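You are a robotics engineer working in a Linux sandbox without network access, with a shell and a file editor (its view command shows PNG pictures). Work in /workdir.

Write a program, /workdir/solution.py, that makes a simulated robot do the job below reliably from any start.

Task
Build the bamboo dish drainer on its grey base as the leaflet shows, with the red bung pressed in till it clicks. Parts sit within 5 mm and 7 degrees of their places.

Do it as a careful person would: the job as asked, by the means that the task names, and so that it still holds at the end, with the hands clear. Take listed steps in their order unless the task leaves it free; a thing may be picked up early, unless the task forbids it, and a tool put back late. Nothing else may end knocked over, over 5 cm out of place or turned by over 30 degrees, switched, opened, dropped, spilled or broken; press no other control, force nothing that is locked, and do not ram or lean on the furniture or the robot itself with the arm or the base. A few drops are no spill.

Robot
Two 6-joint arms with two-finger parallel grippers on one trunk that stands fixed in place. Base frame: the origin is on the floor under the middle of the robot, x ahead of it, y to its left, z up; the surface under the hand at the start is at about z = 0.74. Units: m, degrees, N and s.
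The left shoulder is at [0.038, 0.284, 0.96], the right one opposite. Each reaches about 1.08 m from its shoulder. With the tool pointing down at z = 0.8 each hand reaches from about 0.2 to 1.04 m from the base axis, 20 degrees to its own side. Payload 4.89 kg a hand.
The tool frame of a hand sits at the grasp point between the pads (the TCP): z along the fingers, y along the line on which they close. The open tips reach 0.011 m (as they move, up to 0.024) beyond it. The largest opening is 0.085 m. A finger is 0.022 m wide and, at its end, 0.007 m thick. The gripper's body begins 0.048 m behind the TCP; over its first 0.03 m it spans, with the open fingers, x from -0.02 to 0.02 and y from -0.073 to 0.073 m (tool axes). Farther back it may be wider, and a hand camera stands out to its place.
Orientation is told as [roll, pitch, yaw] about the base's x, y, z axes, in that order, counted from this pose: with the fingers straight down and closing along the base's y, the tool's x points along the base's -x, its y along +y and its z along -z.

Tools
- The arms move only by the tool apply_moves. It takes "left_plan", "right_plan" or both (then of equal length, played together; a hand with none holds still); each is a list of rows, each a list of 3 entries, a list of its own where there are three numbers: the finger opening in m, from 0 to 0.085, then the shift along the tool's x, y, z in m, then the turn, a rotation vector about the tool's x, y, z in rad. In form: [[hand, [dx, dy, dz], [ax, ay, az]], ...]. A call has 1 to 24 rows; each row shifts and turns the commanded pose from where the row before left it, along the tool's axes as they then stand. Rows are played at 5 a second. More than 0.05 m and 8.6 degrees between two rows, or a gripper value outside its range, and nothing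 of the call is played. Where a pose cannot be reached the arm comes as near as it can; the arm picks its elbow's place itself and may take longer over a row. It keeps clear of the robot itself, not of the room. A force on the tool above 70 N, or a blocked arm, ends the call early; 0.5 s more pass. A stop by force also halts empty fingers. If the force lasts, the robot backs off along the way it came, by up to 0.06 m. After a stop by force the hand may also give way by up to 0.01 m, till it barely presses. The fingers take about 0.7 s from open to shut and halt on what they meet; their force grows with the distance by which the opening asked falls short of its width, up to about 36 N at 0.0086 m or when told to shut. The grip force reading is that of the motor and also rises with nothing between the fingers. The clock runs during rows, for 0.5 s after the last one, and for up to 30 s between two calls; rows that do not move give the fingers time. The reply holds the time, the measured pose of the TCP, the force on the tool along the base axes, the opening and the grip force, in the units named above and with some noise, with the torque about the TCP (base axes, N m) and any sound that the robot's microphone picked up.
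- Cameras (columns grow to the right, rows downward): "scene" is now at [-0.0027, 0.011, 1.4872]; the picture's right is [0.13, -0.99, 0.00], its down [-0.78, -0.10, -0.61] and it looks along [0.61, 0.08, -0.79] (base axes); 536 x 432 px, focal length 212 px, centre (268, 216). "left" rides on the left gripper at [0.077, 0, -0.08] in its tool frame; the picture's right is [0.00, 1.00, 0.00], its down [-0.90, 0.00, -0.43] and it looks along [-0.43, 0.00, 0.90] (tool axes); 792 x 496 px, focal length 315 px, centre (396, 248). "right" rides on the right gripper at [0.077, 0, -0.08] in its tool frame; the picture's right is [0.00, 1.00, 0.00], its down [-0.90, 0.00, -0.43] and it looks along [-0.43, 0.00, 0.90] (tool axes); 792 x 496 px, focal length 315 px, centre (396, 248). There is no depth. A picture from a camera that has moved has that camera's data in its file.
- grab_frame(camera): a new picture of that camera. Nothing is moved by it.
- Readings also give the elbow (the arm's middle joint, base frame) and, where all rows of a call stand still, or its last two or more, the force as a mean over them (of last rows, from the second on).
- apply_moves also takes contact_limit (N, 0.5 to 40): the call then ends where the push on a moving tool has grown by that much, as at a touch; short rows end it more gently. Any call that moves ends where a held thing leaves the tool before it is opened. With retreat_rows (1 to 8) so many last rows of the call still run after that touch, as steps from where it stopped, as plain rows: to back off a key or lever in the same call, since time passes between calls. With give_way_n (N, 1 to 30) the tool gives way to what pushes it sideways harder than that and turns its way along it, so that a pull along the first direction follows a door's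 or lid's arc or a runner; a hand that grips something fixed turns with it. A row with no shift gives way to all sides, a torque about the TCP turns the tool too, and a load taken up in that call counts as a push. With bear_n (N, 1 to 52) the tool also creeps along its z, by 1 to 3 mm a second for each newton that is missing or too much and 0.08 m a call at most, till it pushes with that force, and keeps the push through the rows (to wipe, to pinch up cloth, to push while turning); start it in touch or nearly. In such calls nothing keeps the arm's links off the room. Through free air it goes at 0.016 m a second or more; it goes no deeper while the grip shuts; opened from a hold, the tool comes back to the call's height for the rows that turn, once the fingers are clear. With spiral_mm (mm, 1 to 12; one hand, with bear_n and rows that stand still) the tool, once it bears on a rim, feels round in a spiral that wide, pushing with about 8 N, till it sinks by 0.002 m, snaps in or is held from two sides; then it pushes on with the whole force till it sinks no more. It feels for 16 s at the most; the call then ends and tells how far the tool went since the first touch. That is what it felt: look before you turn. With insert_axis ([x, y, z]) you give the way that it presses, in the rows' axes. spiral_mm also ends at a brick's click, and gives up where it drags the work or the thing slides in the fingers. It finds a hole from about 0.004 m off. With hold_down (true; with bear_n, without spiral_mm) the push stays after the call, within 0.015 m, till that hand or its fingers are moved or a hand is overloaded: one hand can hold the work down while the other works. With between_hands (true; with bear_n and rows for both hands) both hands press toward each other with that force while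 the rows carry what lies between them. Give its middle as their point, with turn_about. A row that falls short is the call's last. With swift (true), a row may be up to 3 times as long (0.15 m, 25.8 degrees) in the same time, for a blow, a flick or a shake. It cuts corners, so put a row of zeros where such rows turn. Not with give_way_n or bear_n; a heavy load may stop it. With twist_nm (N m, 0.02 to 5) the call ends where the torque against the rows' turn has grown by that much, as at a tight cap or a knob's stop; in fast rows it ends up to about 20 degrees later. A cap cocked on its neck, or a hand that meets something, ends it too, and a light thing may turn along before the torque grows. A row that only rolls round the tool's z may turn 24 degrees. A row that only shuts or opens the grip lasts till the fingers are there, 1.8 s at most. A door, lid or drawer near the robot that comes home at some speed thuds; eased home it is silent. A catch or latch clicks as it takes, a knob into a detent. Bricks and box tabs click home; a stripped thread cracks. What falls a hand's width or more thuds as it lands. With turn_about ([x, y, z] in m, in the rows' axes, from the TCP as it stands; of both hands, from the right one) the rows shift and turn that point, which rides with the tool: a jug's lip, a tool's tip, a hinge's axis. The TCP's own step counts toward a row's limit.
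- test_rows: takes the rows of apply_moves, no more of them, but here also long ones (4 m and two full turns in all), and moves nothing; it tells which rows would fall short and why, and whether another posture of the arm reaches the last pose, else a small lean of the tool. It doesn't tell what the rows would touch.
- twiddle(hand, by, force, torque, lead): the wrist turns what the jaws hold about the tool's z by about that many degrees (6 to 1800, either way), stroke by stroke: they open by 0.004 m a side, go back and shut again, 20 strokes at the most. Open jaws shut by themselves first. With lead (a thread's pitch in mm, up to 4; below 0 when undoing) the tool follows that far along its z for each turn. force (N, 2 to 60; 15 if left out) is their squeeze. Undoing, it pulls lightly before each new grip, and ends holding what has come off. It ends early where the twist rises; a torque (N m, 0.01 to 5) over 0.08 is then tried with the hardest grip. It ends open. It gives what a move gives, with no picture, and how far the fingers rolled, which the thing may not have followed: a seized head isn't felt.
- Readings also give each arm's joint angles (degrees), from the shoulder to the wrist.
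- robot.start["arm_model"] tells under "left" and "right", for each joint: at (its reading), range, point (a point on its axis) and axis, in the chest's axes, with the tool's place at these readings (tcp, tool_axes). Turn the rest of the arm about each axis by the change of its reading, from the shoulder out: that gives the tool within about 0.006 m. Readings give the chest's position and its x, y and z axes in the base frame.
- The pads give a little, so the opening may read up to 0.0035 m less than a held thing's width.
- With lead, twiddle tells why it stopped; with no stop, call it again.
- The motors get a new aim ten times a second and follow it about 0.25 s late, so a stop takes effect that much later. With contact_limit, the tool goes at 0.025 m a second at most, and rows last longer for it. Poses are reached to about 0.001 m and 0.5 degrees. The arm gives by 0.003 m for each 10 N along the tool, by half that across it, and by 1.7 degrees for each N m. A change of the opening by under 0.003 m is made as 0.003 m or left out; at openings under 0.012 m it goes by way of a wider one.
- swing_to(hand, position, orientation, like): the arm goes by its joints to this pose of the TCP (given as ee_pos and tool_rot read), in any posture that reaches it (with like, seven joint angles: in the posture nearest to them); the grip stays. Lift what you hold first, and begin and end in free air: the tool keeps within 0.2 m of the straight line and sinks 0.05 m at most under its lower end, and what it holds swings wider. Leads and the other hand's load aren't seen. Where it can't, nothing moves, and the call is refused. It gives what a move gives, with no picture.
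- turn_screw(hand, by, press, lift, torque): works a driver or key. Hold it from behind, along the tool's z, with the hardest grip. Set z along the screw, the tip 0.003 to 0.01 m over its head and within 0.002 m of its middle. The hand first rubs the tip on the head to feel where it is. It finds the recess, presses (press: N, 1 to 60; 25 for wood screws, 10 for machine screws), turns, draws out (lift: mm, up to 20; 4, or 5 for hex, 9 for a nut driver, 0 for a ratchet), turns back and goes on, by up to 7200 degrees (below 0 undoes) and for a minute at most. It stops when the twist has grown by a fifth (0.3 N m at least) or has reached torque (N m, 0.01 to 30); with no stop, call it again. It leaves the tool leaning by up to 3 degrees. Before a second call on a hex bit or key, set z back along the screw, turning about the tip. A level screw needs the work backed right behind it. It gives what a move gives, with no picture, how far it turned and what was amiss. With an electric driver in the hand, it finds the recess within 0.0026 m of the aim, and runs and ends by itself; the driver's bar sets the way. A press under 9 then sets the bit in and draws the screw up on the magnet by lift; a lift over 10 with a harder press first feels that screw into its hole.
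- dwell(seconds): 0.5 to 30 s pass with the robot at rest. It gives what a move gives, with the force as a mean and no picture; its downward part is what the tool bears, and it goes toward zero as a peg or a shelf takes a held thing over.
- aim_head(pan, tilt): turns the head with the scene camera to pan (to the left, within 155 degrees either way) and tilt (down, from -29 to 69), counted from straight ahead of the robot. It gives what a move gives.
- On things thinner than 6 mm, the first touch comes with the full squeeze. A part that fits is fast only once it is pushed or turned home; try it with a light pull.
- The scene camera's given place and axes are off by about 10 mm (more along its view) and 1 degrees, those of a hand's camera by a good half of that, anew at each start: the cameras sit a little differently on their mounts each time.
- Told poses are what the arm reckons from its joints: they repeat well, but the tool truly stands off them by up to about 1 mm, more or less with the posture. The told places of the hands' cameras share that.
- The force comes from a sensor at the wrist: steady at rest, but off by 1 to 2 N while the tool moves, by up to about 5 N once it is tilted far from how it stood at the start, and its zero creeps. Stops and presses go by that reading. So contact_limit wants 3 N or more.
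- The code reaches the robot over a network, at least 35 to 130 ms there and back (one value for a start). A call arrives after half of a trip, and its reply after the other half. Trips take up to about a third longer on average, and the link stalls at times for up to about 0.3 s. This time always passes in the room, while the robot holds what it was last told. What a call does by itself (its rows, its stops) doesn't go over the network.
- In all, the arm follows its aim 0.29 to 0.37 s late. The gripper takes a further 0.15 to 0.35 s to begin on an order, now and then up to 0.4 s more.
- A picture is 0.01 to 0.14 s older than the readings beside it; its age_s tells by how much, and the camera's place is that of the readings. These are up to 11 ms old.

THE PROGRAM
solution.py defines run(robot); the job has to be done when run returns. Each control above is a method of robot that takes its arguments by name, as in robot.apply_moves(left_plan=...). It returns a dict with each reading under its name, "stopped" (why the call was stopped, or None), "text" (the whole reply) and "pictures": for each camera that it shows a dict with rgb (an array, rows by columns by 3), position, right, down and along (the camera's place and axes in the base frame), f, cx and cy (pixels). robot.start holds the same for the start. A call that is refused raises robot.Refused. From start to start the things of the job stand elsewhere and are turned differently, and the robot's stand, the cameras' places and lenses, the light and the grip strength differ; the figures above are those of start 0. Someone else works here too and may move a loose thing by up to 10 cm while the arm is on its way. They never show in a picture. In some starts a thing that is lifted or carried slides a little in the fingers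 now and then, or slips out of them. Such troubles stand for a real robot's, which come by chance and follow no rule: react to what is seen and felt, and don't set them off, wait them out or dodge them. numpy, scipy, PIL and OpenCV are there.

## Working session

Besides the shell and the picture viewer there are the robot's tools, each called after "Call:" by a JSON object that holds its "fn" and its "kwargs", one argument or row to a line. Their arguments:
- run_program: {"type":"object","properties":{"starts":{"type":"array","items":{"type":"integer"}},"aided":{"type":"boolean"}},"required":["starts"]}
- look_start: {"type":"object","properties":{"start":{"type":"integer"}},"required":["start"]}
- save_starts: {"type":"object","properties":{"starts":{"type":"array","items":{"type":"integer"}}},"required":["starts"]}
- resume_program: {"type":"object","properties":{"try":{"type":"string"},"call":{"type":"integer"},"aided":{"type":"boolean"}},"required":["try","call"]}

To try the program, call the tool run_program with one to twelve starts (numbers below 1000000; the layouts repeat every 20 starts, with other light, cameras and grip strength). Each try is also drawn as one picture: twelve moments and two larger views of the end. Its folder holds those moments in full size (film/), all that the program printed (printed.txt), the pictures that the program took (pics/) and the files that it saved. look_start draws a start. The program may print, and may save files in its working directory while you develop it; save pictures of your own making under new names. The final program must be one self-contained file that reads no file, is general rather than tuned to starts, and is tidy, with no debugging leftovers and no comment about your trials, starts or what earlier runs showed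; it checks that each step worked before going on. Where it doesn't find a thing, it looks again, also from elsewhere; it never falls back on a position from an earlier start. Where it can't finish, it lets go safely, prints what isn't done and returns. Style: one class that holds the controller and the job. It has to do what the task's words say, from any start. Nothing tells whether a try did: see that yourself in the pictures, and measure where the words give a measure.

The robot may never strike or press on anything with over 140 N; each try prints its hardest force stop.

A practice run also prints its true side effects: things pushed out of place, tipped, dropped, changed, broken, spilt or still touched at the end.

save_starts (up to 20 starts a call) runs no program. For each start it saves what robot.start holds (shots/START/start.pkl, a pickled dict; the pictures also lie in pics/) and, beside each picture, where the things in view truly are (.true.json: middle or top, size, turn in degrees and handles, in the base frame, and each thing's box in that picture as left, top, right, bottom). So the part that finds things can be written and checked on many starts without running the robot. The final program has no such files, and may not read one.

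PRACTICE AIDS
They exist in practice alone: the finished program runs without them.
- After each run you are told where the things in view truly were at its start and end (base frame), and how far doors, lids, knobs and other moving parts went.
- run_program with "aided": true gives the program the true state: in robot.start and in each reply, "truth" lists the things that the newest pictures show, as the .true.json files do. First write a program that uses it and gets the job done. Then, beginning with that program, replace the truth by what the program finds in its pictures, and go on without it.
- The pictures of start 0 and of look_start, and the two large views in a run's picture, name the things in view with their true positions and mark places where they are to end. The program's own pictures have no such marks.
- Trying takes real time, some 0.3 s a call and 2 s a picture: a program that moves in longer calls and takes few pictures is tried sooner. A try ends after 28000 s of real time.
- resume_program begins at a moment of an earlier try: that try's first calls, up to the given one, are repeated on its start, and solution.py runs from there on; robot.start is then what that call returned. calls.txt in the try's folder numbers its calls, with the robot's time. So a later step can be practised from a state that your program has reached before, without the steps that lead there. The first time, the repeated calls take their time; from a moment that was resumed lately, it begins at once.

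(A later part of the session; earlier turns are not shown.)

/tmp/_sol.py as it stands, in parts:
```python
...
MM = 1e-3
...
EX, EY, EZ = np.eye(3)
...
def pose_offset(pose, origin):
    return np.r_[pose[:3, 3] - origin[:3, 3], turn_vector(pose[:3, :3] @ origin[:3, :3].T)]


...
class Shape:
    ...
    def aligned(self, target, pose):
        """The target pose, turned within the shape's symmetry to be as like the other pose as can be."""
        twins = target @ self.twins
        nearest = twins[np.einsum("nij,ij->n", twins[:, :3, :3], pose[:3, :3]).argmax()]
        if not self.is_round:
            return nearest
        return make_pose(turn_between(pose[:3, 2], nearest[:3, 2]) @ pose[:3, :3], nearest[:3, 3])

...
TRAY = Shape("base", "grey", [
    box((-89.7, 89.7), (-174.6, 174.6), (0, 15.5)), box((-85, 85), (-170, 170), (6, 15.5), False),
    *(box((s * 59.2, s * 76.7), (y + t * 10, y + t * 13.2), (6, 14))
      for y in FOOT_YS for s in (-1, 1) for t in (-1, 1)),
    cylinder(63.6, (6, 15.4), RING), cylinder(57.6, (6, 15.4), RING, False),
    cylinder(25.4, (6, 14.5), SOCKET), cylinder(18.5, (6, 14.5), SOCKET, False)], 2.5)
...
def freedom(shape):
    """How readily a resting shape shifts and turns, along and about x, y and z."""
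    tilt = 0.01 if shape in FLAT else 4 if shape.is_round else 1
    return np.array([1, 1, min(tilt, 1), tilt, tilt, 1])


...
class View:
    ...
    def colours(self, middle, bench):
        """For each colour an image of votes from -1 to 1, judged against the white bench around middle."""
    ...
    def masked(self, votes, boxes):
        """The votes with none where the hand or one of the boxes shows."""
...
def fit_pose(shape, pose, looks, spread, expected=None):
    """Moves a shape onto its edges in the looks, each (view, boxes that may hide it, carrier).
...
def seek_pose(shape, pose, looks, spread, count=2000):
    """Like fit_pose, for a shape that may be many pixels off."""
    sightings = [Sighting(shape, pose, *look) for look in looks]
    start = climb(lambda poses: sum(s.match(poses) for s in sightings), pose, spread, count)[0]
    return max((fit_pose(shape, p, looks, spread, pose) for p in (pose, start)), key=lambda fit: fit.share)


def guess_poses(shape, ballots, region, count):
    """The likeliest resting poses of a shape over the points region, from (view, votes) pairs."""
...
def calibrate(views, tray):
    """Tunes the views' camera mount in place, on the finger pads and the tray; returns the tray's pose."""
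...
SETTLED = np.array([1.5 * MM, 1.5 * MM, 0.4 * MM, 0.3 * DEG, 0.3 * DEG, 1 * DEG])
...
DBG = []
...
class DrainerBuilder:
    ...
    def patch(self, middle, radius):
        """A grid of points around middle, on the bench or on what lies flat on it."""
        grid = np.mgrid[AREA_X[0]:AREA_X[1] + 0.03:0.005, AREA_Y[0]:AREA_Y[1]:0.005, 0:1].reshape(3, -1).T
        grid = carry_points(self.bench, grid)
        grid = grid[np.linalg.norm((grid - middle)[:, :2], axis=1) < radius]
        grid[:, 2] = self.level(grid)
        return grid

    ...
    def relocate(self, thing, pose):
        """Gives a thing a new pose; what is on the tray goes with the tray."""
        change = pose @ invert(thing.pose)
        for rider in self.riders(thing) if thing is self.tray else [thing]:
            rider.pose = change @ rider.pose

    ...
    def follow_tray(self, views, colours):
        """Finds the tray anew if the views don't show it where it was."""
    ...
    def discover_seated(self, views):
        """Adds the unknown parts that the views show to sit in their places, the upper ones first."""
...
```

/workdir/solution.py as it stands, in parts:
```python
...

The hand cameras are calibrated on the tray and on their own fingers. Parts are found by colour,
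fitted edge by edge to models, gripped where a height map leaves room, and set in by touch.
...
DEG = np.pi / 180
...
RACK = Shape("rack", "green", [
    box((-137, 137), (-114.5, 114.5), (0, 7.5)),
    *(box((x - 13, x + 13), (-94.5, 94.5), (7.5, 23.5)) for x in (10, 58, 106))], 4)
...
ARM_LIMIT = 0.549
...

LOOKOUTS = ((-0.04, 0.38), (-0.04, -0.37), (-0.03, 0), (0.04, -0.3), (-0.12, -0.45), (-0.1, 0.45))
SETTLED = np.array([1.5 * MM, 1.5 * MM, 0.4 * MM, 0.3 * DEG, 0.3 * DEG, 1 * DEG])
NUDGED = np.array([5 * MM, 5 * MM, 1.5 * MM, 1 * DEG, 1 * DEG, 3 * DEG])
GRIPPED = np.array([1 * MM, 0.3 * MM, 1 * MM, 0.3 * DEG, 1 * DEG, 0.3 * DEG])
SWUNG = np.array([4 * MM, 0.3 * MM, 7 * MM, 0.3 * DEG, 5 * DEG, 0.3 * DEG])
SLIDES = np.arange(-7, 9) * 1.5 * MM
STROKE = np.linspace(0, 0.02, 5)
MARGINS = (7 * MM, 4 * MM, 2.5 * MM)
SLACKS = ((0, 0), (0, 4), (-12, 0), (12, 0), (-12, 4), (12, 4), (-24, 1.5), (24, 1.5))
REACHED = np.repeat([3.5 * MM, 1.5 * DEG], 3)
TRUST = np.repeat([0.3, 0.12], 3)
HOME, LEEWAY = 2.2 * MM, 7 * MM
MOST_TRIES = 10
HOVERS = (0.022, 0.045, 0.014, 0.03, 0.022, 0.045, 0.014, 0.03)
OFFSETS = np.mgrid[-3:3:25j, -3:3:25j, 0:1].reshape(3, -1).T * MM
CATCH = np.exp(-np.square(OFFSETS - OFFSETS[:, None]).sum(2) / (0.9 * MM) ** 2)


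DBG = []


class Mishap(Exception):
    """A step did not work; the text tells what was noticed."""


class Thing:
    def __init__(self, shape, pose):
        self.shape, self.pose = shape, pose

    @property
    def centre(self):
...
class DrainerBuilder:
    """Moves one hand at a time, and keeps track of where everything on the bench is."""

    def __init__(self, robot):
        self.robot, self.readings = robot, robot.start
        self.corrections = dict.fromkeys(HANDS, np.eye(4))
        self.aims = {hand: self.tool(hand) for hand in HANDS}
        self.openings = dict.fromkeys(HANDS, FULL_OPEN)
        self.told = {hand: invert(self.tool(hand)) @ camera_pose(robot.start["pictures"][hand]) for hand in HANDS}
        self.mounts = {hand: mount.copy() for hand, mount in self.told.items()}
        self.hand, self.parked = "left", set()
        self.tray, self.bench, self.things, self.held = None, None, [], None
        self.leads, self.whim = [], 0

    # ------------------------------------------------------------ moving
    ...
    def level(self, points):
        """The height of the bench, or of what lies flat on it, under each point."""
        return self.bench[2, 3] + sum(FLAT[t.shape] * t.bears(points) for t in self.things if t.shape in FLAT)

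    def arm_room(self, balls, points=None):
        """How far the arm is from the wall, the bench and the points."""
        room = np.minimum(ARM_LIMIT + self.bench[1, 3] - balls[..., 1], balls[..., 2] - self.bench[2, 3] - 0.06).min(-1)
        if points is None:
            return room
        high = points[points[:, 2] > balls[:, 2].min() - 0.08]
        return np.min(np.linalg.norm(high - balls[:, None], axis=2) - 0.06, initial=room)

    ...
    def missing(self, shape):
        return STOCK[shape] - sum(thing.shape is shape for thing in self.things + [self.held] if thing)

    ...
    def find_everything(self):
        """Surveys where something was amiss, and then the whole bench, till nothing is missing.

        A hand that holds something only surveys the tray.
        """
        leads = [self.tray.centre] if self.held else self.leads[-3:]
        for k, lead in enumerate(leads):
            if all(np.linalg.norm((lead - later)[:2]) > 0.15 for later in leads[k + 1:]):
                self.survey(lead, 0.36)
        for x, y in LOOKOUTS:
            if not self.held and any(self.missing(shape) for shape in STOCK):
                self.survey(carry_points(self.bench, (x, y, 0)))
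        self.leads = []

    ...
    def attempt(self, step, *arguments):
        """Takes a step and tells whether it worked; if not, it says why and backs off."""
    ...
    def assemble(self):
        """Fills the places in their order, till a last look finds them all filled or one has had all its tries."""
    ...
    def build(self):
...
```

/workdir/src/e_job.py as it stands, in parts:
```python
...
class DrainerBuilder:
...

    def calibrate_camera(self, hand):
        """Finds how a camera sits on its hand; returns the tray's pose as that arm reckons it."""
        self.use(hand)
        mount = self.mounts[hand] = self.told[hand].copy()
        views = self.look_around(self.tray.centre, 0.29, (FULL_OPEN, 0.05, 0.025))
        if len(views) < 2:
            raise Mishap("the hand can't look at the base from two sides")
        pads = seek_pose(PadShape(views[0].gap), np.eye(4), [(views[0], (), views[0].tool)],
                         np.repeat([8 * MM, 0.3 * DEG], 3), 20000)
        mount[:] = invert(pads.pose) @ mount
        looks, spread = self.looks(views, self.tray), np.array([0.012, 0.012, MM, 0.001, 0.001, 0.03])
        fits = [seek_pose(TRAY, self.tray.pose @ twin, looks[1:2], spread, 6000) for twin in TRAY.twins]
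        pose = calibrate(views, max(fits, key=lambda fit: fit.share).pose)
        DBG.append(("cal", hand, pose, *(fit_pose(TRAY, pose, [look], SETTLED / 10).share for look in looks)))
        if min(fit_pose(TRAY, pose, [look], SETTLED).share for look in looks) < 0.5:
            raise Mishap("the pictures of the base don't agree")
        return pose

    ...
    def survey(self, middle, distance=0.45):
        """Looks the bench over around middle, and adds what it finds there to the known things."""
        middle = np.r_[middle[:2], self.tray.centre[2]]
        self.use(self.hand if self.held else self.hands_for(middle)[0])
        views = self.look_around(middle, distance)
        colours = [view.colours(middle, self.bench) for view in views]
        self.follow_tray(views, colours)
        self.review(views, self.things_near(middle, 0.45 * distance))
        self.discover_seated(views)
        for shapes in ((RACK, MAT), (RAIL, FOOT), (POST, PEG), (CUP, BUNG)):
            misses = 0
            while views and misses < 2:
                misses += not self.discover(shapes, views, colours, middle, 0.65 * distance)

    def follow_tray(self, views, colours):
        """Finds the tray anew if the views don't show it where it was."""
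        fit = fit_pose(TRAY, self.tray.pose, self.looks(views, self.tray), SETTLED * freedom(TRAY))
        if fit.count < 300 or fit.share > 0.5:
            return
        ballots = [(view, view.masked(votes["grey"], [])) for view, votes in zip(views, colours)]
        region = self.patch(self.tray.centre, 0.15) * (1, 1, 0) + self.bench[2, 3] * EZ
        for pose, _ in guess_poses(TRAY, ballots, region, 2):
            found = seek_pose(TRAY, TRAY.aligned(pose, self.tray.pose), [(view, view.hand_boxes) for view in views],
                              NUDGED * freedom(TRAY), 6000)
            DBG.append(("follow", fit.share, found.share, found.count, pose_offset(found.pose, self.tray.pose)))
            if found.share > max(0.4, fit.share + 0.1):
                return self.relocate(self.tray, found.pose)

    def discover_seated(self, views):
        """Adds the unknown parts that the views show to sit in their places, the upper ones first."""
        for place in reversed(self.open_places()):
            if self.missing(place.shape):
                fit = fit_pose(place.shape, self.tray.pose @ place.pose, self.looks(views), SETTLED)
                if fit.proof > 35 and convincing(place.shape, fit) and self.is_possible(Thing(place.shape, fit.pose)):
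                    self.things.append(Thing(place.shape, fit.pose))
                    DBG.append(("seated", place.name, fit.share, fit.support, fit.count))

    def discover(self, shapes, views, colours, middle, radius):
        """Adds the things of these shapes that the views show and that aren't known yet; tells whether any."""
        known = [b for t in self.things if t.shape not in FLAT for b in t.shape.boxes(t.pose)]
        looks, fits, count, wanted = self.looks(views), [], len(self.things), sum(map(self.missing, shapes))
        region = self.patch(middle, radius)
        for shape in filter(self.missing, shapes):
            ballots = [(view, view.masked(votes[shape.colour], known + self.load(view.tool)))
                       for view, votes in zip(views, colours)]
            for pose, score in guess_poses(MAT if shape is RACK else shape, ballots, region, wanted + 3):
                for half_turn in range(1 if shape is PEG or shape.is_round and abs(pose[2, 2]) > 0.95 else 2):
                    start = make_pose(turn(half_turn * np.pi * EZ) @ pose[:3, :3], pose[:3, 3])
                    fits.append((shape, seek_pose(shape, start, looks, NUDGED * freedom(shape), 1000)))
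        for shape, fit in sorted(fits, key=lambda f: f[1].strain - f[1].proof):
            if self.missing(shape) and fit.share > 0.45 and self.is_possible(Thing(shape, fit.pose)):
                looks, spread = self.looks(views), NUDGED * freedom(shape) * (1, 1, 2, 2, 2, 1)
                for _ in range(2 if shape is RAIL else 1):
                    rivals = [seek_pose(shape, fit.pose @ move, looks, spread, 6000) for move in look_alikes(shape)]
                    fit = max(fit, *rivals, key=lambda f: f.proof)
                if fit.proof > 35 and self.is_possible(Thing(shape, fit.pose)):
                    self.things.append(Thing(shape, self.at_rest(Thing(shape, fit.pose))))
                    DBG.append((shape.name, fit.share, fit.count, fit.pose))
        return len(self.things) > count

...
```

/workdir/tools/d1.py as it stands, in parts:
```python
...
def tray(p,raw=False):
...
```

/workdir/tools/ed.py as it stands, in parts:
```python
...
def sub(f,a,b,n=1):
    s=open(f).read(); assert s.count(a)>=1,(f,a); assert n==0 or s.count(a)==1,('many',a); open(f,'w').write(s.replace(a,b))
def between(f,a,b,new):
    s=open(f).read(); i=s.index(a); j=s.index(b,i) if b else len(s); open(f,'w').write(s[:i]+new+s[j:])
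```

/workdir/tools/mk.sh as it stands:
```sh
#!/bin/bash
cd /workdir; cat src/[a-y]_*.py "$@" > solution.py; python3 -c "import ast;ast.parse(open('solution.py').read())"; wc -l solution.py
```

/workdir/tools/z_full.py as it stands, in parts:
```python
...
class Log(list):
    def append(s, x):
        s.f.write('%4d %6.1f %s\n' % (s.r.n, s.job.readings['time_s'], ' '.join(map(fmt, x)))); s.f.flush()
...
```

```bash
cd /workdir; cat src/g_work.py; cat tools/t_cal2.py; cat tools/summ.py; cat tools/z_sab.py
```

```text
    # ------------------------------------------------------------ picking and placing

    def above(self, tool, thing):
        """The tool's pose, drawn back till the fingers are clear of the thing."""
        rise = thing.points()[:, 2].max() - tool[2, 3] + 0.04
        return shifted(tool, np.clip(rise, 0.03, 0.12) * way_out(tool))

    def pick(self, plan):
        thing, grip = plan.thing, plan.grip
        self.use(plan.hand)
        self.openings[self.hand] = plan.openings[0]
        self.travel(self.above(thing.pose @ plan.twin @ grip.tool, thing))
        self.review([self.look()], [thing])
        if thing not in self.things:
            raise Mishap(f"the {thing.shape.name} is no longer where it was")
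        tool = thing.pose @ plan.twin @ grip.tool
        self.glide([self.above(tool, thing), tool], contact_limit=6)
        self.set_opening(0)
        if not -3.5 * MM < self.gap - grip.width < 2.5 * MM:
            self.leads.append(thing.centre)
            self.set_opening(plan.openings[0])
            raise Mishap(f"the fingers have missed the {thing.shape.name}")
        self.things.remove(thing)
        miss = carry_points(invert(self.tool()), tool[:3, 3]) * (1, 0, 1)
        self.held, thing.grip, thing.pose = thing, grip, shifted(invert(grip.tool), miss)
        self.glide([shifted(self.aim, 0.02 * EZ)], contact_limit=15)

    def check_grip(self, view):
        """Measures how the held thing sits in the fingers. If it has slid, that is most likely downward."""
        held, looks = self.held, [(view, view.hand_boxes, view.tool)]
        down = -way_out(view.tool) @ view.tool[:3, :3]
        fits = {slide: fit_pose(held.shape, shifted(held.pose, slide * down), looks, GRIPPED) for slide in SLIDES}
        fit = fits[max(fits, key=lambda slide: fits[slide].proof - 2 * fits[slide].strain - 3 * (slide != 0))]
        if fit.share < 0.8:
            swung = seek_pose(held.shape, held.pose, looks, SWUNG, 6000)
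            fit = swung if swung.share > fit.share + 0.15 else fit
        DBG.append(("grip", held.shape.name, fit.share, fit.support, fit.count, pose_offset(fit.pose, held.pose)))
        if fit.share > 0.4:
            held.pose = fit.pose

    def tool_for(self, goal):
        """The pose of the tool, near its present one, that puts the held thing at the goal."""
        return self.held.shape.aligned(goal, self.aim @ self.held.pose) @ invert(self.held.pose)

    def press(self, seated, force, way=(), beyond=4 * MM):
        """Follows the way, then pushes straight down with about that force at most.

        Returns how far the tool stays above the pose seated.
        """
        start = way[-1] if way else self.aim
        drop = start[2, 3] - seated[2, 3] + beyond
        stroke = [shifted(start, -share ** 1.5 * drop * EZ) for share in np.arange(1, 13) / 12]
        self.move([*way, *stroke], contact_limit=force)
        DBG.append(("press", force, pose_offset(self.tool(), seated), self.readings[self.hand + "_force"], self.readings.get("heard", ""), self.readings["stopped"]))
        return self.tool()[2, 3] - seated[2, 3]

    def tap_in(self, place, chances, doubt):
        """Presses the held part down where the way in is likeliest; tells whether it came to bear at home.

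        chances, one for each of OFFSETS, fall around a miss and rise on the side to which a rim's
        chamfer pushes. The rim may be higher than thought by doubt.
        """
        seated, unloaded = self.tool_for(self.seat(place)), self.force
        offset = OFFSETS[(CATCH @ chances).argmax()]
        start = shifted(seated, offset + (place.depth + 2.5 * MM + doubt) * EZ)
        DBG.append(("aim", offset))
        height = self.press(seated, 7, [shifted(start, (self.aim - start)[2, 3] * EZ), start, start], LEEWAY)
        if HOME < height < place.depth + MM + doubt:
            height = self.press(seated, 10)
        if place.shape is BUNG:
            if height < place.depth - 0.3 * MM + doubt and not self.clicked:
                height = self.press(seated, 32, beyond=0.011)
            if self.clicked or height < 0:
                return True
        elif MM - LEEWAY < height < place.depth / 2:
            if height > HOME:
                self.press(seated, 16)
            return True
        miss, push = (OFFSETS - (self.tool() - seated)[:3, 3])[:, :2], (self.force - unloaded)[:2]
        if np.linalg.norm(push) > 1.8 and height < place.depth + MM:
            chances *= np.exp(np.clip(miss @ unit(push) / (0.6 * MM), -2, 1))
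        else:
            chances *= 1 - 0.8 * np.exp(-(np.linalg.norm(miss, axis=1) / (0.75 * MM)) ** 4)
        return False

    def line_up(self, place):
        """Measures the held part and its seat, and again from over the seat if that is further off than thought."""
        for _ in range(3):
            view = self.look()
            self.check_grip(view)
            carrier = JOINTS.get(place.shape, [TRAY])[0]
            near = self.things_near(self.seat(place)[:3, 3], 0.11 if place.shape is RAIL else 0.03)
            self.review([view], [thing for thing in near if thing.shape is carrier])
            if self.leads:
                raise Mishap(f"things have moved around the place of the {place.name}")
            seated = self.tool_for(self.seat(place))
            offset = pose_offset(seated, view.tool)
            if np.linalg.norm(offset[:2]) < 3 * MM and np.linalg.norm(offset[3:]) < 2 * DEG:
                return
            self.glide([shifted(seated, max(-offset[2], place.depth + 0.015) * EZ)], rest=2, step=0.01)

    def set_in(self, plan):
        """Sets the held part into its place, measuring anew from another height after each miss."""
        place, chances = plan.place, 1 / (1 + dot(OFFSETS, OFFSETS) / (1.3 * MM) ** 2) ** 2
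        self.travel(shifted(plan.goal @ invert(self.held.pose), (place.depth + HOVERS[0]) * EZ))
        for attempt, hover in enumerate(HOVERS[1:]):
            self.line_up(place)
            if self.tap_in(place, chances, attempt * 0.3 * MM):
                self.let_go(plan.openings[1], self.seat(place))
                if not self.occupant(place):
                    raise Mishap(f"the {place.name} doesn't sit in its place")
                return
            rise = (self.tool_for(self.seat(place)) - self.aim)[2, 3] + place.depth + hover
            self.glide([shifted(self.aim, max(rise, 0.005) * EZ)], rest=2, step=0.006)
        self.leads.append(self.seat(place)[:3, 3])
        raise Mishap(f"the {place.name} doesn't go in")

    def set_down(self, plan):
        """Puts the held thing down at a clearing."""
        self.travel(shifted(plan.goal @ invert(self.held.pose), 0.025 * EZ))
        self.check_grip(self.look())
        tool = self.tool_for(plan.goal)
        self.press(tool, 3, [shifted(tool, 0.006 * EZ)], beyond=MM)
        self.let_go(plan.openings[1], plan.resting)

    def drag_clear(self, thing):
        """Drags or rolls a thing that is too hemmed in to be gripped."""
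        self.leads.append(thing.centre)
        hand, tool, way = self.plan_dragging(thing)
        DBG.append(("drag", thing.shape.name, hand, thing.pose, tool, way))
        self.use(hand)
        self.openings[hand] = 0
        self.travel(shifted(tool, 0.025 * EZ))
        if not -3.5 * MM < self.press(tool, 3, [shifted(tool, 0.006 * EZ)]) < 1.5 * MM:
            raise Mishap(f"the fingers haven't come down on the {thing.shape.name}")
        pressed = shifted(self.aim, -1.5 * MM * EZ)
        self.move([pressed, shifted(pressed, STROKE[-1] * way)], step=0.003, contact_limit=20)
        DBG.append(("dragged", self.readings[self.hand + "_force"], self.readings["stopped"]))
        self.back_off()

    def let_go(self, opening, expected):
        """Opens the fingers, draws the hand back and looks where the thing has come to rest."""
        thing, self.held = self.held, None
        thing.pose = thing.shape.aligned(expected, self.tool() @ thing.pose)
        self.things.append(thing)
        if self.aim[2, 3] < self.tool()[2, 3] - 2 * MM:
            self.move([self.tool()])
        self.set_opening(opening)
        self.glide([self.above(self.aim, thing)], rest=2, step=0.012)
        self.review([self.look()], [thing])

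    # ------------------------------------------------------------ the whole job

    def fill(self, place, anew):
        """Takes one step toward filling a place. A held thing is put down if it isn't for there, or if anew."""
        plan = self.plan_riddance(None if anew else place) if self.held else self.plan_filling(place)
        if not plan:
            return self.drag_clear(self.loose_parts(place.shape)[0])
        DBG.append(("plan", plan))
        if not self.held:
            self.pick(plan)
        (self.set_in if plan.place else self.set_down)(plan)

    def back_off(self):
        """Draws the hand back from where something went amiss: upward, or else toward its parking place."""
        with contextlib.suppress(Mishap, self.robot.Refused):
            for way in (way_out(self.aim), unit(PARKED[self.hand] - self.aim[:3, 3])):
                if not self.move([shifted(self.aim, 0.05 * way)], rest=2, step=0.012):
                    break
            if self.held:
                self.check_grip(self.look())

    def attempt(self, step, *arguments):
        """Takes a step and tells whether it worked; if not, it says why and backs off."""
        try:
            step(*arguments)
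        except (Mishap, self.robot.Refused) as mishap:
            print("Trouble:", mishap)
            DBG.append(("TROUBLE", str(mishap)))
            self.back_off()
            return False
        return True

    def open_places(self):
        return [place for place in PLACES if not self.occupant(place)]

    def assemble(self):
        """Fills the places in their order, till a last look finds them all filled or one has had all its tries."""
        tries, worked = collections.Counter(), False
        while max(tries.values(), default=0) < MOST_TRIES:
            if self.leads or not worked:
                self.attempt(self.find_everything)
            place = next(iter(self.open_places()), None)
            name = place.name if place else "last look"
            self.whim = tries[name]
            tries[name] += 1
            if place:
                worked = self.attempt(self.fill, place, tries[name] % 3 == 0)
            else:
                worked = self.attempt(self.survey, self.tray.centre, 0.4)
                if worked and not self.open_places():
                    return

    def lower_and_open(self):
        """Lets the held thing go on whatever is right below it."""
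        self.move([shifted(self.aim, (self.bench - self.aim)[2, 3] * EZ)], contact_limit=4)
        if self.held:
            self.let_go(self.gap + 0.008, self.tool() @ self.held.pose)

    def withdraw(self):
        """Puts down what is still held, and takes both hands clear."""
        if self.held:
            self.attempt(self.fill, None, True)
        if self.held:
            self.attempt(self.lower_and_open)
        for hand in (self.hand, OTHER[self.hand]):
            self.hand = hand
            self.attempt(self.park)

    def build(self):
        for self.whim in range(4):
            if self.attempt(self.find_tray) and self.attempt(self.calibrate_arms):
                self.assemble()
                break
        self.withdraw()
        undone = ", ".join(place.name for place in self.open_places())
        print(f"Not in place: {undone}." if undone else "The drainer is built.")
# offline calibration and discovery on logged first surveys: t_disc.py part seeds runs...
exec(open('/workdir/tools/lib.py').read())
def truth(k):
    T=json.load(open(glob.glob(f'shots/{k%20}/pics/*scene.true.json')[0])); return T if isinstance(T,list) else T.get('things',T)
runs=sorted(sum((glob.glob('runs/%s*'%r) for r in sys.argv[3:]),[]))
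for d in runs[int(sys.argv[1])::2]:
    L=readlog(d); P=[n for n in range(len(L)) if L[n][0]=="grab_frame" and L[n][1]["camera"]!="scene"]; k=int(d.split('start')[1])
    if len(P)<12 or 'snap' not in L[P[6]][2]: continue
    for seed in range(int(sys.argv[2])):
        RANDOM=np.random.default_rng(seed); DBG.clear(); t=time.time()
        job=jobat(L,P[0])[0]; job.use=lambda h:None; pics=iter(P)
        def look_around(*a):
            out=[]
            for _ in range(3):
                v=jobat(L,next(pics))[1]; c=jobat(L,P[0])[0]
                out.append(v); v.mount=job.mounts[v.hand]
                sn=[L[n][2]['snap'] for n in P][look_around.n]; look_around.n+=1
                fix=job.corrections[v.hand]@invert(sn.get('corrections',{v.hand:np.eye(4)})[v.hand])
                v.tool=fix@v.tool; v.hand_boxes=[(fix@p,h) for p,h in v.hand_boxes]
            return out
        look_around.n=0; job.look_around=look_around
        try: job.calibrate_arms()
        except Mishap as e: print(d,e)
        print(d[5:],seed,[(c[1],(c[2][:3,3]*1000).round(1).tolist(),round(heading(c[2])/DEG,1),[round(float(x),2) for x in c[3:]]) for c in DBG],md(pose_offset(invert(job.told["right"])@job.mounts["right"],np.eye(4))),md(pose_offset(invert(job.told["left"])@job.mounts["left"],np.eye(4))),flush=True); continue
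        E=[]; X=[x for x in DBG if x[0] in SHAPES]; C=[x for x in DBG if x[0]=='cal']
        for T in truth(k):
            c=[np.array(x.centre-T['centre'])*1000 for x in job.things if x.shape.name in T['name'].split()[-1]]
            E.append(min(c,key=np.linalg.norm) if c else np.ones(3)*99)
        print(d[5:].replace('_start','s'),round(time.time()-t),'cal',[round(100*min(c[3:])) for c in C],((C[1][2]-C[0][2])[:3,3]*1000).round(1),{s.name: job.missing(s) for s in STOCK if job.missing(s)},'err',abs(np.array(E)).max(0).round(1),' '.join('%s%.0f'%(n[:3],100*min(s for m,s,*c in X if m==n)) for n in sorted({x[0] for x in X})),'up',[round(float(t.pose[2,2]),1) for t in job.things if t.shape in(FOOT,RAIL,CUP,BUNG) and t.pose[2,2]<.97],flush=True)
import sys,glob,collections
for d in sorted(glob.glob('/workdir/runs/%s_start*'%sys.argv[1]),key=lambda s:int(s.split('start')[1])):
    cur=None; taps=collections.Counter(); out=[]; snap=False; slides=[]
    for l in open(d+'/dbg.txt'):
        w=l.replace('[',' ').replace(']',' ').split()
        if w[2]=='plan':
            cur=' '.join(w[3:w.index('left') if 'left' in w else w.index('right')])
            if cur.startswith('STAGE'): out.append(w[0]+':'+cur)
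        if w[2]=='aim': taps[cur]+=1
        if w[2]=='TROUBLE': out.append(w[0]+':!'+' '.join(w[3:])[:60])
        if w[2]=='SAB': out.append(w[0]+':'+' '.join(w[2:]))
        if 'snap' in w: snap=True
        if w[2]=='grip' and (abs(float(w[9]))>1.6 or abs(float(w[7]))>1.6 or float(w[4])<.6): slides.append('%s:%s(%s,%s,%s|%s)'%(w[0],w[3],w[7],w[9],w[11],w[4]))
    print(d.split('start')[1],'snap' if snap else 'NO SNAP',{k:v for k,v in taps.items() if v>1},out,' '.join(slides))

_travel = DrainerBuilder.travel
def travel(self, target):
    if not hasattr(self, 'sab'):
        rng = np.random.default_rng(int(abs(sum(self.robot.start['left_ee_pos']) + sum(self.robot.start['right_ee_pos'])) * 1e4) + SALT)
        self.sab = {}
        for group in GROUPS:
            name = group[rng.integers(len(group))]
            self.sab[name, int(rng.integers({'peg': 10, 'post': 2, 'foot': 2, 'rail': 2}.get(name, 1))) + 1] = rng.uniform(-.15, 1)
        self.carried = collections.Counter(); self.last = None
    if self.held and self.held is not self.last:
        self.last = self.held; self.carried[self.held.shape.name] += 1
        share = self.sab.pop((self.held.shape.name, self.carried[self.held.shape.name]), None)
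        if share is not None:
            across = self.route(target)
            if share > 0: self.glide([across[0], *across[1:int(share * len(across)) + 1]])
            DBG.append(('SAB', self.held.shape.name, float(share), (self.tool() @ self.held.pose)[:3, 3] - self.bench[:3, 3]))
            self.robot.apply_moves(**{self.hand + '_plan': [[min(self.gap + .012, .085), [0, 0, 0], [0, 0, 0]]] * 3})
            self.move([], rest=4)
    _travel(self, target)
DrainerBuilder.travel = travel
SALT = 0
GROUPS = (('bung', 'foot', 'rail'), ('peg', 'peg', 'post', 'cup'))
```

```bash
cd /workdir; cat tools/ed.py; cat > /tmp/e1.py <<'EOF'
exec(open('/workdir/tools/ed.py').read())
sub(E,'''        looks, spread = self.looks(views, self.tray), np.array([0.012, 0.012, MM, 0.001, 0.001, 0.03])
        fits = [seek_pose(TRAY, self.tray.pose @ twin, looks[1:2], spread, 6000) for twin in TRAY.twins]
        pose = calibrate(views, max(fits, key=lambda fit: fit.share).pose)
        DBG.append(("cal", hand, pose, *(fit_pose(TRAY, pose, [look], SETTLED / 10).share for look in looks)))
        if min(fit_pose(TRAY, pose, [look], SETTLED).share for look in looks) < 0.5:
''','''        pose, looks = calibrate(views, self.seek_tray(views[1:2]).pose), self.looks(views, self.tray)
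        DBG.append(("cal", hand, pose, *(fit_pose(TRAY, pose, [look], SETTLED).share for look in looks)))
        if min(fit_pose(TRAY, pose, [look], SETTLED).share for look in looks) < 0.65 - 0.05 * self.whim:
''')
sub(E,'''    def calibrate_camera(self, hand):
''','''    def seek_tray(self, views):
        """The best fit of the tray, either way round, near where it is thought to be or where the views show grey."""
        ballots = [(view, view.masked(view.colours(self.tray.centre, self.bench)["grey"], [])) for view in views]
        region = self.patch(self.tray.centre, 0.15) * (1, 1, 0) + self.bench[2, 3] * EZ
        starts = [self.tray.pose] + [pose for pose, _ in guess_poses(TRAY, ballots, region, 2)]
        looks, spread = [(view, view.hand_boxes) for view in views], np.array([0.01, 0.01, MM, 0.001, 0.001, 0.03])
        fits = [seek_pose(TRAY, start @ twin, looks, spread, 6000) for start in starts for twin in TRAY.twins]
        DBG.append(("seek", [round(fit.share, 2) for fit in fits]))
        return max(fits, key=lambda fit: fit.share)

    def calibrate_camera(self, hand):
''')
between(E,'    def follow_tray(self, views, colours):','    def discover_seated(','''    def follow_tray(self, views):
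        """Finds the tray anew if the views don't show it where it was."""
        fit = fit_pose(TRAY, self.tray.pose, self.looks(views, self.tray), SETTLED * freedom(TRAY))
        if fit.count >= 300 and fit.share < 0.5:
            found = self.seek_tray(views)
            DBG.append(("follow", fit.share, found.share, found.count, pose_offset(found.pose, self.tray.pose)))
            if found.share > max(0.4, fit.share + 0.1):
                self.relocate(self.tray, TRAY.aligned(found.pose, self.tray.pose))

''')
sub(E,'''        colours = [view.colours(middle, self.bench) for view in views]
        self.follow_tray(views, colours)
''','''        colours = [view.colours(middle, self.bench) for view in views]
        self.follow_tray(views)
''')
EOF
python3 /tmp/e1.py; sed -i "s/for c in DBG\],md(/for c in DBG if c[0]=='cal'],[c[1] for c in DBG if c[0]=='seek'],md(/" tools/t_cal2.py; export OMP_NUM_THREADS=1; time python3 tools/t_cal2.py 0 4 011_start0
```

```text
A,B,C,D,E,F,G=['/workdir/src/'+x for x in ('a_core.py','b_things.py','c_hand.py','d_sight.py','e_job.py','f_plan.py','g_work.py')]
def sub(f,a,b,n=1):
    s=open(f).read(); assert s.count(a)>=1,(f,a); assert n==0 or s.count(a)==1,('many',a); open(f,'w').write(s.replace(a,b))
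def between(f,a,b,new):
    s=open(f).read(); i=s.index(a); j=s.index(b,i) if b else len(s); open(f,'w').write(s[:i]+new+s[j:])
011_start0 0 [('right', [630.2, 107.8, 740.3], np.float64(-0.1), [0.91, 0.93, 0.87]), ('left', [629.9, 107.0, 739.9], np.float64(-0.1), [0.95, 0.94, 0.93])] [[np.float64(0.32), np.float64(0.13), np.float64(0.64), np.float64(0.92), np.float64(0.92), np.float64(0.65)], [np.float64(0.94), np.float64(0.69), np.float64(0.94), np.float64(0.69), np.float64(0.69), np.float64(0.94)]] [ 4.09  2.88 11.81 -0.65  0.09 -0.5 ] [ 0.46 -5.71  7.72  0.04 -0.23  0.24]
011_start0 1 [('right', [630.2, 107.8, 740.3], np.float64(-0.1), [0.91, 0.93, 0.87]), ('left', [629.8, 107.0, 739.9], np.float64(-0.1), [0.95, 0.94, 0.94])] [[np.float64(0.14), np.float64(0.12), np.float64(0.64), np.float64(0.92), np.float64(0.92), np.float64(0.64)], [np.float64(0.94), np.float64(0.69), np.float64(0.94), np.float64(0.68), np.float64(0.69), np.float64(0.94)]] [ 4.09  2.88 11.81 -0.65  0.09 -0.5 ] [ 0.46 -5.71  7.72  0.04 -0.23  0.24]
runs/011_start0 the pictures of the base don't agree
011_start0 2 [('right', [630.7, 149.2, 739.2], np.float64(0.0), [0.4, 0.53, 0.68])] [[np.float64(0.27), np.float64(0.12), np.float64(0.51), np.float64(0.49), np.float64(0.08), np.float64(0.07)]] [ 4.17  2.97 11.78 -0.58  0.05 -0.49] [ 0.46 -5.71  7.72  0.04 -0.23  0.24]
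011_start0 3 [('right', [630.2, 107.8, 740.3], np.float64(-0.1), [0.91, 0.93, 0.87]), ('left', [629.8, 107.0, 739.9], np.float64(-0.1), [0.95, 0.94, 0.94])] [[np.float64(0.14), np.float64(0.11), np.float64(0.92), np.float64(0.64), np.float64(0.52), np.float64(0.52)], [np.float64(0.94), np.float64(0.69), np.float64(0.94), np.float64(0.69), np.float64(0.69), np.float64(0.94)]] [ 4.09  2.88 11.81 -0.65  0.09 -0.5 ] [ 0.46 -5.71  7.72  0.04 -0.23  0.24]
real	0m17.228s
user	0m16.813s
sys	0m1.071s
```

```bash
cd /workdir; cat > /tmp/e1.py <<'EOF'
exec(open('/workdir/tools/ed.py').read())
between(E,'    def seek_tray(self, views):','    def calibrate_camera(','''    def seek_tray(self, views, looks):
        """The best fit of the tray in the looks, either way round, from its last pose or where the views show grey."""
        ballots = [(view, view.masked(view.colours(self.tray.centre, self.bench)["grey"], [])) for view in views]
        region = self.patch(self.tray.centre, 0.15) * (1, 1, 0) + self.bench[2, 3] * EZ
        starts = [self.tray.pose] + [pose for pose, _ in guess_poses(TRAY, ballots, region, 2)]
        spread = np.array([0.01, 0.01, MM, 0.001, 0.001, 0.03])
        fits = [seek_pose(TRAY, start @ twin, looks, spread, 6000) for start in starts for twin in TRAY.twins]
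        DBG.append(("seek", [int(100 * fit.share) for fit in fits]))
        return max(fits, key=lambda fit: fit.share)

''')
sub(E,'''        pose, looks = calibrate(views, self.seek_tray(views[1:2]).pose), self.looks(views, self.tray)
''','''        looks = self.looks(views, self.tray)
        pose = calibrate(views, self.seek_tray(views, looks[1:2]).pose)
''')
sub(E,"found = self.seek_tray(views)","found = self.seek_tray(views, [(view, view.hand_boxes) for view in views])")
EOF
python3 /tmp/e1.py; export OMP_NUM_THREADS=1; sed -i "s/,md(pose_offset(invert(job.told\[\"right\"\]).*,flush=True); continue/,flush=True); continue/; s/round(heading(c\[2\])\/DEG,1)/float(round(heading(c[2])\/DEG,1))/" tools/t_cal2.py; time python3 tools/t_cal2.py 0 6 011_start0; (python3 tools/t_cal2.py 0 1 010 011 012 013 014 > /tmp/c0.txt & python3 tools/t_cal2.py 1 1 010 011 012 013 014 > /tmp/c1.txt; wait); cat /tmp/c0.txt /tmp/c1.txt | cut -c1-220
```

```text
011_start0 0 [('right', [630.2, 107.8, 740.3], -0.1, [0.91, 0.93, 0.87]), ('left', [629.8, 107.0, 739.9], -0.1, [0.95, 0.94, 0.94])] [[31, 13, 92, 64, 64, 92], [93, 69, 93, 68, 69, 94]]
011_start0 1 [('right', [630.2, 107.8, 740.3], -0.1, [0.91, 0.92, 0.87]), ('left', [629.8, 107.0, 739.8], -0.1, [0.95, 0.94, 0.94])] [[14, 11, 92, 64, 64, 92], [93, 69, 68, 93, 93, 68]]
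011_start0 2 [('right', [630.2, 107.8, 740.3], -0.1, [0.91, 0.93, 0.87]), ('left', [629.8, 107.0, 739.8], -0.1, [0.95, 0.94, 0.93])] [[26, 11, 64, 91, 91, 64], [93, 69, 93, 68, 68, 93]]
011_start0 3 [('right', [630.2, 107.8, 740.3], -0.1, [0.91, 0.92, 0.87]), ('left', [629.8, 107.0, 739.9], -0.1, [0.95, 0.94, 0.93])] [[13, 10, 91, 64, 64, 91], [93, 69, 93, 68, 68, 94]]
011_start0 4 [('right', [630.2, 107.8, 740.3], -0.1, [0.91, 0.93, 0.87]), ('left', [629.8, 107.0, 739.9], -0.1, [0.95, 0.94, 0.93])] [[15, 11, 64, 91, 92, 66], [93, 69, 68, 93, 93, 68]]
011_start0 5 [('right', [630.2, 107.8, 740.3], -0.1, [0.91, 0.92, 0.87]), ('left', [629.8, 107.0, 739.9], -0.1, [0.95, 0.94, 0.93])] [[24, 22, 64, 92, 92, 64], [93, 69, 93, 68, 68, 93]]
010_start19 0 [('right', [579.6, 108.1, 740.2], -0.0, [0.97, 0.96, 0.83]), ('left', [579.4, 107.5, 740.0], -0.3, [0.92, 0.96, 0.94])] [[95, 69, 95, 69, 69, 95], [96, 71, 96, 70, 70, 96]]
010_start4 0 [('right', [579.7, 7.9, 740.0], -0.1, [0.9, 0.93, 0.85]), ('left', [580.1, 8.5, 740.2], 0.1, [0.9, 0.92, 0.91])] [[92, 64, 92, 64, 64, 92], [94, 71, 72, 93, 93, 72]]
011_start0 0 [('right', [630.2, 107.8, 740.3], -0.1, [0.91, 0.93, 0.87]), ('left', [629.8, 107.0, 739.9], -0.1, [0.95, 0.94, 0.94])] [[31, 13, 92, 64, 64, 92], [93, 69, 93, 68, 69, 94]]
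011_start12 0 [('right', [680.0, 107.7, 739.5], 0.0, [0.87, 0.91, 0.81]), ('left', [679.6, 107.8, 740.2], 0.0, [0.88, 0.94, 0.9])] [[90, 62, 90, 62, 62, 90], [94, 71, 71, 94, 94, 71]]
011_start17 0 [('right', [730.1, 107.5, 739.7], -0.1, [0.93, 0.94, 0.85]), ('left', [729.8, 107.9, 740.1], 0.0, [0.94, 0.95, 0.95])] [[92, 66, 92, 66, 66, 92], [94, 69, 69, 94, 95, 69]]
011_start7 0 [('right', [580.6, 8.4, 740.2], -0.1, [0.95, 0.94, 0.87]), ('left', [580.4, 7.5, 739.6], -0.2, [0.92, 0.92, 0.93])] [[93, 67, 93, 66, 66, 93], [94, 70, 70, 95, 93, 70]]
012_start10 0 [('right', [580.2, 58.2, 740.1], 0.0, [0.96, 0.91, 0.83]), ('left', [580.6, 59.5, 739.7], 0.2, [0.88, 0.93, 0.91])] [[91, 65, 91, 65, 65, 91], [92, 72, 72, 92, 92, 72]]
012_start13 0 [('right', [679.9, 108.3, 740.1], 0.0, [0.93, 0.94, 0.9]), ('left', [680.0, 109.0, 740.0], 0.1, [0.94, 0.95, 0.94])] [[93, 67, 93, 67, 67, 93], [94, 69, 68, 94, 94, 69]]
012_start16 0 [('right', [580.1, 108.2, 739.8], 0.1, [0.93, 0.93, 0.89]), ('left', [580.4, 108.9, 739.8], 0.1, [0.92, 0.94, 0.94])] [[93, 67], [93, 67, 67, 93, 93, 67]]
012_start3 0 [('right', [629.3, 58.3, 740.4], 0.0, [0.95, 0.95, 0.84]), ('left', [630.0, 58.2, 739.8], -0.1, [0.94, 0.93, 0.93])] [[93, 66, 93, 66, 66, 93], [92, 73, 92, 73, 73, 92]]
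013_start10 0 [('right', [580.4, 58.5, 740.0], 0.1, [0.95, 0.91, 0.84]), ('left', [580.5, 59.3, 739.4], 0.2, [0.87, 0.93, 0.91])] [[91, 66, 91, 66, 66, 91], [93, 72, 72, 93, 93, 72]]
013_start18 0 [('right', [730.6, -42.0, 740.8], -0.1, [0.96, 0.95, 0.86]), ('left', [728.7, -42.8, 739.5], 0.1, [0.93, 0.95, 0.93])] [[94, 69, 94, 69, 68, 94], [95, 69, 70, 95, 95, 69]]
013_start32 0 [('right', [679.5, 108.7, 738.7], 0.1, [0.94, 0.94, 0.92]), ('left', [680.2, 107.8, 739.8], 0.1, [0.9, 0.92, 0.93])] [[94, 67, 94, 67, 68, 94], [92, 68, 91, 68, 68, 91]]
013_start46 0 [('right', [729.7, 7.1, 739.1], -0.0, [0.95, 0.95, 0.86]), ('left', [729.6, 6.8, 740.4], -0.1, [0.92, 0.96, 0.94])] [[94, 69, 94, 69, 69, 94], [95, 72, 73, 95, 96, 71]]
014_start100 0 [('right', [630.2, 108.5, 740.0], 0.1, [0.94, 0.93, 0.81]), ('left', [629.7, 108.1, 739.7], -0.1, [0.92, 0.97, 0.91])] [[92, 64, 92, 64, 64, 92], [97, 72, 72, 97, 97, 72]]
014_start102 0 [('right', [580.3, 108.1, 740.5], -0.0, [0.96, 0.94, 0.79]), ('left', [580.2, 108.6, 740.8], 0.0, [0.93, 0.93, 0.94])] [[93, 67, 93, 66, 67, 93], [93, 69, 69, 93, 93, 69]]
014_start104 0 [('right', [580.1, 8.2, 740.1], 0.0, [0.95, 0.94, 0.82]), ('left', [580.4, 8.2, 739.9], 0.1, [0.9, 0.94, 0.96])] [[94, 66, 94, 66, 66, 94], [94, 73, 73, 95, 95, 73]]
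014_start106 0 [('right', [729.8, 8.1, 740.3], -0.0, [0.95, 0.94, 0.86]), ('left', [729.2, 7.1, 739.9], -0.1, [0.94, 0.97, 0.93])] [[94, 68, 94, 68, 68, 95], [96, 73, 73, 97, 97, 73]]
010_start2 0 [('right', [580.0, 108.4, 739.3], 0.0, [0.96, 0.93, 0.85]), ('left', [580.3, 108.5, 739.9], 0.1, [0.92, 0.93, 0.93])] [[92, 68, 92, 68, 68, 92], [92, 69, 69, 92, 92, 69]]
010_start5 0 [('right', [629.7, 108.7, 739.6], 0.1, [0.95, 0.96, 0.88]), ('left', [630.3, 108.7, 739.9], 0.1, [0.91, 0.94, 0.94])] [[95, 70, 95, 70, 70, 96], [94, 70, 69, 94, 95, 69]]
011_start1 0 [('right', [680.1, -42.1, 740.4], -0.1, [0.97, 0.94, 0.88]), ('left', [679.8, -41.7, 739.8], 0.1, [0.94, 0.97, 0.95])] [[93, 67, 94, 68, 67, 93], [96, 72, 71, 96, 96, 72]]
011_start14 0 [('right', [580.1, 57.5, 740.3], -0.1, [0.96, 0.93, 0.88]), ('left', [579.8, 57.8, 740.8], -0.1, [0.94, 0.93, 0.93])] [[92, 64, 93, 64, 64, 92], [95, 72, 72, 95, 95, 72]]
011_start6 0 [('right', [730.3, 8.1, 739.7], -0.0, [0.95, 0.95, 0.87]), ('left', [730.4, 9.1, 740.2], 0.0, [0.91, 0.92, 0.95])] [[93, 67, 67, 94, 93, 67], [92, 68, 92, 69, 69, 91]]
011_start9 0 [('right', [529.7, 8.2, 739.9], -0.0, [0.96, 0.95, 0.82]), ('left', [529.4, 7.9, 739.4], 0.1, [0.94, 0.96, 0.95])] [[94, 67, 94, 67, 67, 94], [95, 73, 72, 94, 95, 72]]
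012_start11 0 [('right', [679.8, 7.3, 740.4], -0.1, [0.96, 0.94, 0.87]), ('left', [679.9, 7.2, 740.5], -0.3, [0.91, 0.94, 0.92])] [[92, 67, 92, 67, 67, 92], [94, 69, 69, 94, 94, 69]]
012_start15 0 [('right', [579.4, 58.0, 739.7], -0.0, [0.96, 0.93, 0.86]), ('left', [579.8, 57.9, 739.0], -0.1, [0.92, 0.94, 0.93])] [[92, 67, 92, 67, 67, 92], [95, 69, 69, 95, 95, 69]]
012_start18 0 [('right', [730.6, -42.0, 740.8], -0.1, [0.96, 0.95, 0.86]), ('left', [728.5, -42.8, 739.5], 0.1, [0.93, 0.95, 0.93])] [[95, 67, 95, 67, 67, 94], [96, 70, 70, 96, 96, 70]]
012_start8 0 [('right', [529.2, 7.0, 739.5], -0.1, [0.95, 0.91, 0.85]), ('left', [529.6, 6.6, 740.4], -0.2, [0.95, 0.94, 0.91])] [[90, 63, 90, 63, 63, 90], [91, 71, 92, 71, 70, 91]]
013_start13 0 [('right', [679.9, 108.2, 740.1], -0.0, [0.94, 0.94, 0.9]), ('left', [680.1, 108.9, 739.9], 0.2, [0.94, 0.94, 0.94])] [[94, 66, 94, 66, 66, 94], [94, 68, 68, 94, 94, 68]]
013_start29 0 [('right', [530.4, 9.1, 740.4], -0.2, [0.96, 0.96, 0.81]), ('left', [530.0, 8.8, 739.8], 0.1, [0.93, 0.98, 0.95])] [[95, 69, 95, 69, 69, 95], [97, 74, 97, 72, 71, 96]]
013_start37 0 [('right', [729.9, 107.8, 740.1], 0.0, [0.93, 0.93, 0.86]), ('left', [730.2, 106.8, 740.2], -0.2, [0.92, 0.97, 0.94])] [[93, 66, 93, 67, 67, 93], [96, 72, 72, 96, 96, 72]]
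013_start8 0 [('right', [529.4, 7.2, 739.4], -0.1, [0.95, 0.9, 0.87]), ('left', [529.7, 6.7, 740.3], -0.2, [0.95, 0.93, 0.91])] [[90, 63, 90, 63, 63, 90], [92, 71, 70, 92, 92, 71]]
014_start101 0 [('right', [680.1, -41.5, 740.1], -0.1, [0.96, 0.94, 0.87]), ('left', [680.2, -41.3, 740.0], 0.1, [0.92, 0.95, 0.93])] [[93, 67, 93, 67, 67, 94], [93, 72, 73, 95, 94, 72]]
014_start103 0 [('right', [630.0, 58.7, 740.3], 0.0, [0.95, 0.94, 0.89]), ('left', [630.7, 58.8, 740.5], 0.1, [0.93, 0.95, 0.94])] [[94, 67, 94, 67, 67, 94], [95, 69, 71, 95, 95, 69]]
014_start105 0 [('right', [630.9, 106.1, 740.3], -0.3, [0.95, 0.95, 0.84]), ('left', [629.5, 107.4, 739.8], -0.1, [0.94, 0.95, 0.95])] [[94, 67, 94, 67, 67, 93], [95, 71, 95, 71, 71, 95]]
014_start107 0 [('right', [579.5, 7.8, 739.8], -0.0, [0.93, 0.94, 0.87]), ('left', [579.8, 8.0, 739.9], -0.1, [0.91, 0.91, 0.93])] [[93, 70, 70, 93, 93, 70], [91, 71, 91, 71, 71, 91]]
real	0m30.067s
user	0m29.621s
sys	0m1.783s
```

```bash
cd /workdir; cat > /tmp/e1.py <<'EOF'
exec(open('/workdir/tools/ed.py').read())
between(A,'The hand cameras are calibrated','"""\nimport','''The hand cameras are calibrated on the tray and on their own fingers. Parts are found by colour and
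fitted edge by edge to models. Each is gripped where the hand has room, measured again in the fingers,
set in by touch and looked at once it is let go. After a mishap the bench is surveyed and planned anew.
Shapes are given in mm; all else is in m and rad. Poses are 4 x 4 matrices.
''')
between(E,'LOOKOUTS = (','class Mishap','''LOOKOUTS = ((-0.04, 0.38), (-0.04, -0.37), (-0.03, 0), (0.04, -0.3), (-0.12, -0.45), (-0.1, 0.45))
MOST_TRIES = 10

# Moving: how near counts as having reached an aim, and how much of the rest goes into the reckoning.
REACHED = np.repeat([3.5 * MM, 1.5 * DEG], 3)
TRUST = np.repeat([0.3, 0.12], 3)

# Measuring: how far a thing may be off, along and about x, y and z, on the bench and in the fingers.
SETTLED = np.array([1.5 * MM, 1.5 * MM, 0.4 * MM, 0.3 * DEG, 0.3 * DEG, 1 * DEG])
NUDGED = np.array([5 * MM, 5 * MM, 1.5 * MM, 1 * DEG, 1 * DEG, 3 * DEG])
GRIPPED = np.array([1 * MM, 0.3 * MM, 1 * MM, 0.3 * DEG, 1 * DEG, 0.3 * DEG])
SWUNG = np.array([4 * MM, 0.3 * MM, 7 * MM, 0.3 * DEG, 5 * DEG, 0.3 * DEG])
SLIDES = np.arange(-7, 9) * 1.5 * MM

# Planning: the gaps between a part and the open fingers, the tilts (degrees) and heights (mm) at which
# a part may be let go at a clearing, and the way over which one is dragged.
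MARGINS = (7 * MM, 4 * MM, 2.5 * MM)
SLACKS = ((0, 0), (0, 4), (-12, 0), (12, 0), (-12, 4), (12, 4), (-24, 1.5), (24, 1.5))
STROKE = np.linspace(0, 0.02, 5)

# Setting in: how far above and below its reckoned seat a part may come to bear, the heights to measure
# from, the offsets to try, and how likely a try at one offset finds a hole at another.
HOME, LEEWAY = 2.2 * MM, 7 * MM
HOVERS = (0.022, 0.045, 0.014, 0.03, 0.022, 0.045, 0.014, 0.03)
OFFSETS = np.mgrid[-3:3:25j, -3:3:25j, 0:1].reshape(3, -1).T * MM
CATCH = np.exp(-np.square(OFFSETS - OFFSETS[:, None]).sum(2) / (0.9 * MM) ** 2)
DBG = []


''')
for f in (E,F,G): sub(f,'self.whim','self.setbacks',0)
sub(E,'''    """Moves one hand at a time, and keeps track of where everything on the bench is."""
''','''    """Moves one hand at a time, and keeps track of where everything on the bench is.

    The pose of the held thing is in the tool's frame. leads are spots where something was amiss.
    setbacks counts the tries that the present step has had; with them views and grips are varied.
    """
''')
sub(E,'''        room = np.minimum(ARM_LIMIT + self.bench[1, 3] - balls[..., 1], balls[..., 2] - self.bench[2, 3] - 0.06).min(-1)
''','''        _, aside, height = np.moveaxis(balls - self.bench[:3, 3], -1, 0)
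        room = np.minimum(ARM_LIMIT - aside, height - 0.06).min(-1)
''')
sub(E,'''        if standing and not self.missing(RACK) and abs(lowest - self.level(thing.centre)) > 5 * MM * (1 + self.setbacks):
            return False
''','''        afloat = abs(lowest - self.level(thing.centre)) > 5 * MM * (1 + self.setbacks)
        if standing and afloat and not self.missing(RACK):
            return False
''')
sub(G,'''        for self.setbacks in range(4):
            if self.attempt(self.find_tray) and self.attempt(self.calibrate_arms):
                self.assemble()
                break
''','''        while self.setbacks < 4:
            if self.attempt(self.find_tray) and self.attempt(self.calibrate_arms):
                self.assemble()
                break
            self.setbacks += 1
''')
sub(G,"except (Mishap, self.robot.Refused) as mishap:","except self.troubles as mishap:")
sub(G,"with contextlib.suppress(Mishap, self.robot.Refused):","with contextlib.suppress(*self.troubles):")
sub(E,'''        self.robot, self.readings = robot, robot.start
''','''        self.robot, self.readings = robot, robot.start
        self.troubles = (Mishap, robot.Refused, ValueError, cv2.error)
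''')
sub(E,'''        leads = [self.tray.centre] if self.held else self.leads[-3:]
''','''        leads, self.leads = [self.tray.centre] if self.held else self.leads[-3:], []
''')
EOF
python3 /tmp/e1.py; sed -i 's/\.whim/.setbacks/g' tools/*.py
cat > tools/z_run.py <<'EOF'


def run(robot):
    DrainerBuilder(robot).build()
EOF
cat > tools/final.sh <<'EOF'
#!/bin/bash
cd /workdir; cat src/[a-y]_*.py tools/z_run.py | grep -v DBG > solution.py; python3 -c "import ast;ast.parse(open('solution.py').read())"; wc -l solution.py; awk 'length>120{print FILENAME": "FNR}' solution.py; mkdir -p finals; cp solution.py finals/$(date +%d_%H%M).py
EOF
chmod +x tools/final.sh; tools/final.sh; python3 - <<'EOF'
import ast,re,collections
s=open('/workdir/solution.py').read(); t=ast.parse(s)
names=[n.name for n in ast.walk(t) if isinstance(n,(ast.FunctionDef,ast.ClassDef))]+[x.id for n in t.body if isinstance(n,ast.Assign) for tg in n.targets for x in ast.walk(tg) if isinstance(x,ast.Name)]+[a.asname or a.name for n in t.body if isinstance(n,(ast.Import,ast.ImportFrom)) for a in n.names]
print([n for n in names if len(re.findall(r'\b%s\b'%n,s))<2])
for f in ast.walk(t):
    if isinstance(f,ast.FunctionDef):
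        st={x.id for x in ast.walk(f) if isinstance(x,ast.Name) and isinstance(x.ctx,ast.Store)}|{a.arg for a in f.args.args}; ld={x.id for x in ast.walk(f) if isinstance(x,ast.Name) and isinstance(x.ctx,ast.Load)}
        if st-ld-{'_','self'}: print(f.name,st-ld)
EOF
tools/mk.sh tools/z_dev.py tools/z_full.py
```

```text
1706 solution.py
['run']
outline {'eye', 'up'}
discover {'score', '_'}
1761 solution.py
```

```bash
cd /workdir; sed -i 's/for pose, score in guess_poses(MAT if shape is RACK/for pose, _ in guess_poses(MAT if shape is RACK/' src/e_job.py; tools/mk.sh tools/z_dev.py tools/z_full.py
```

```text
1761 solution.py
```

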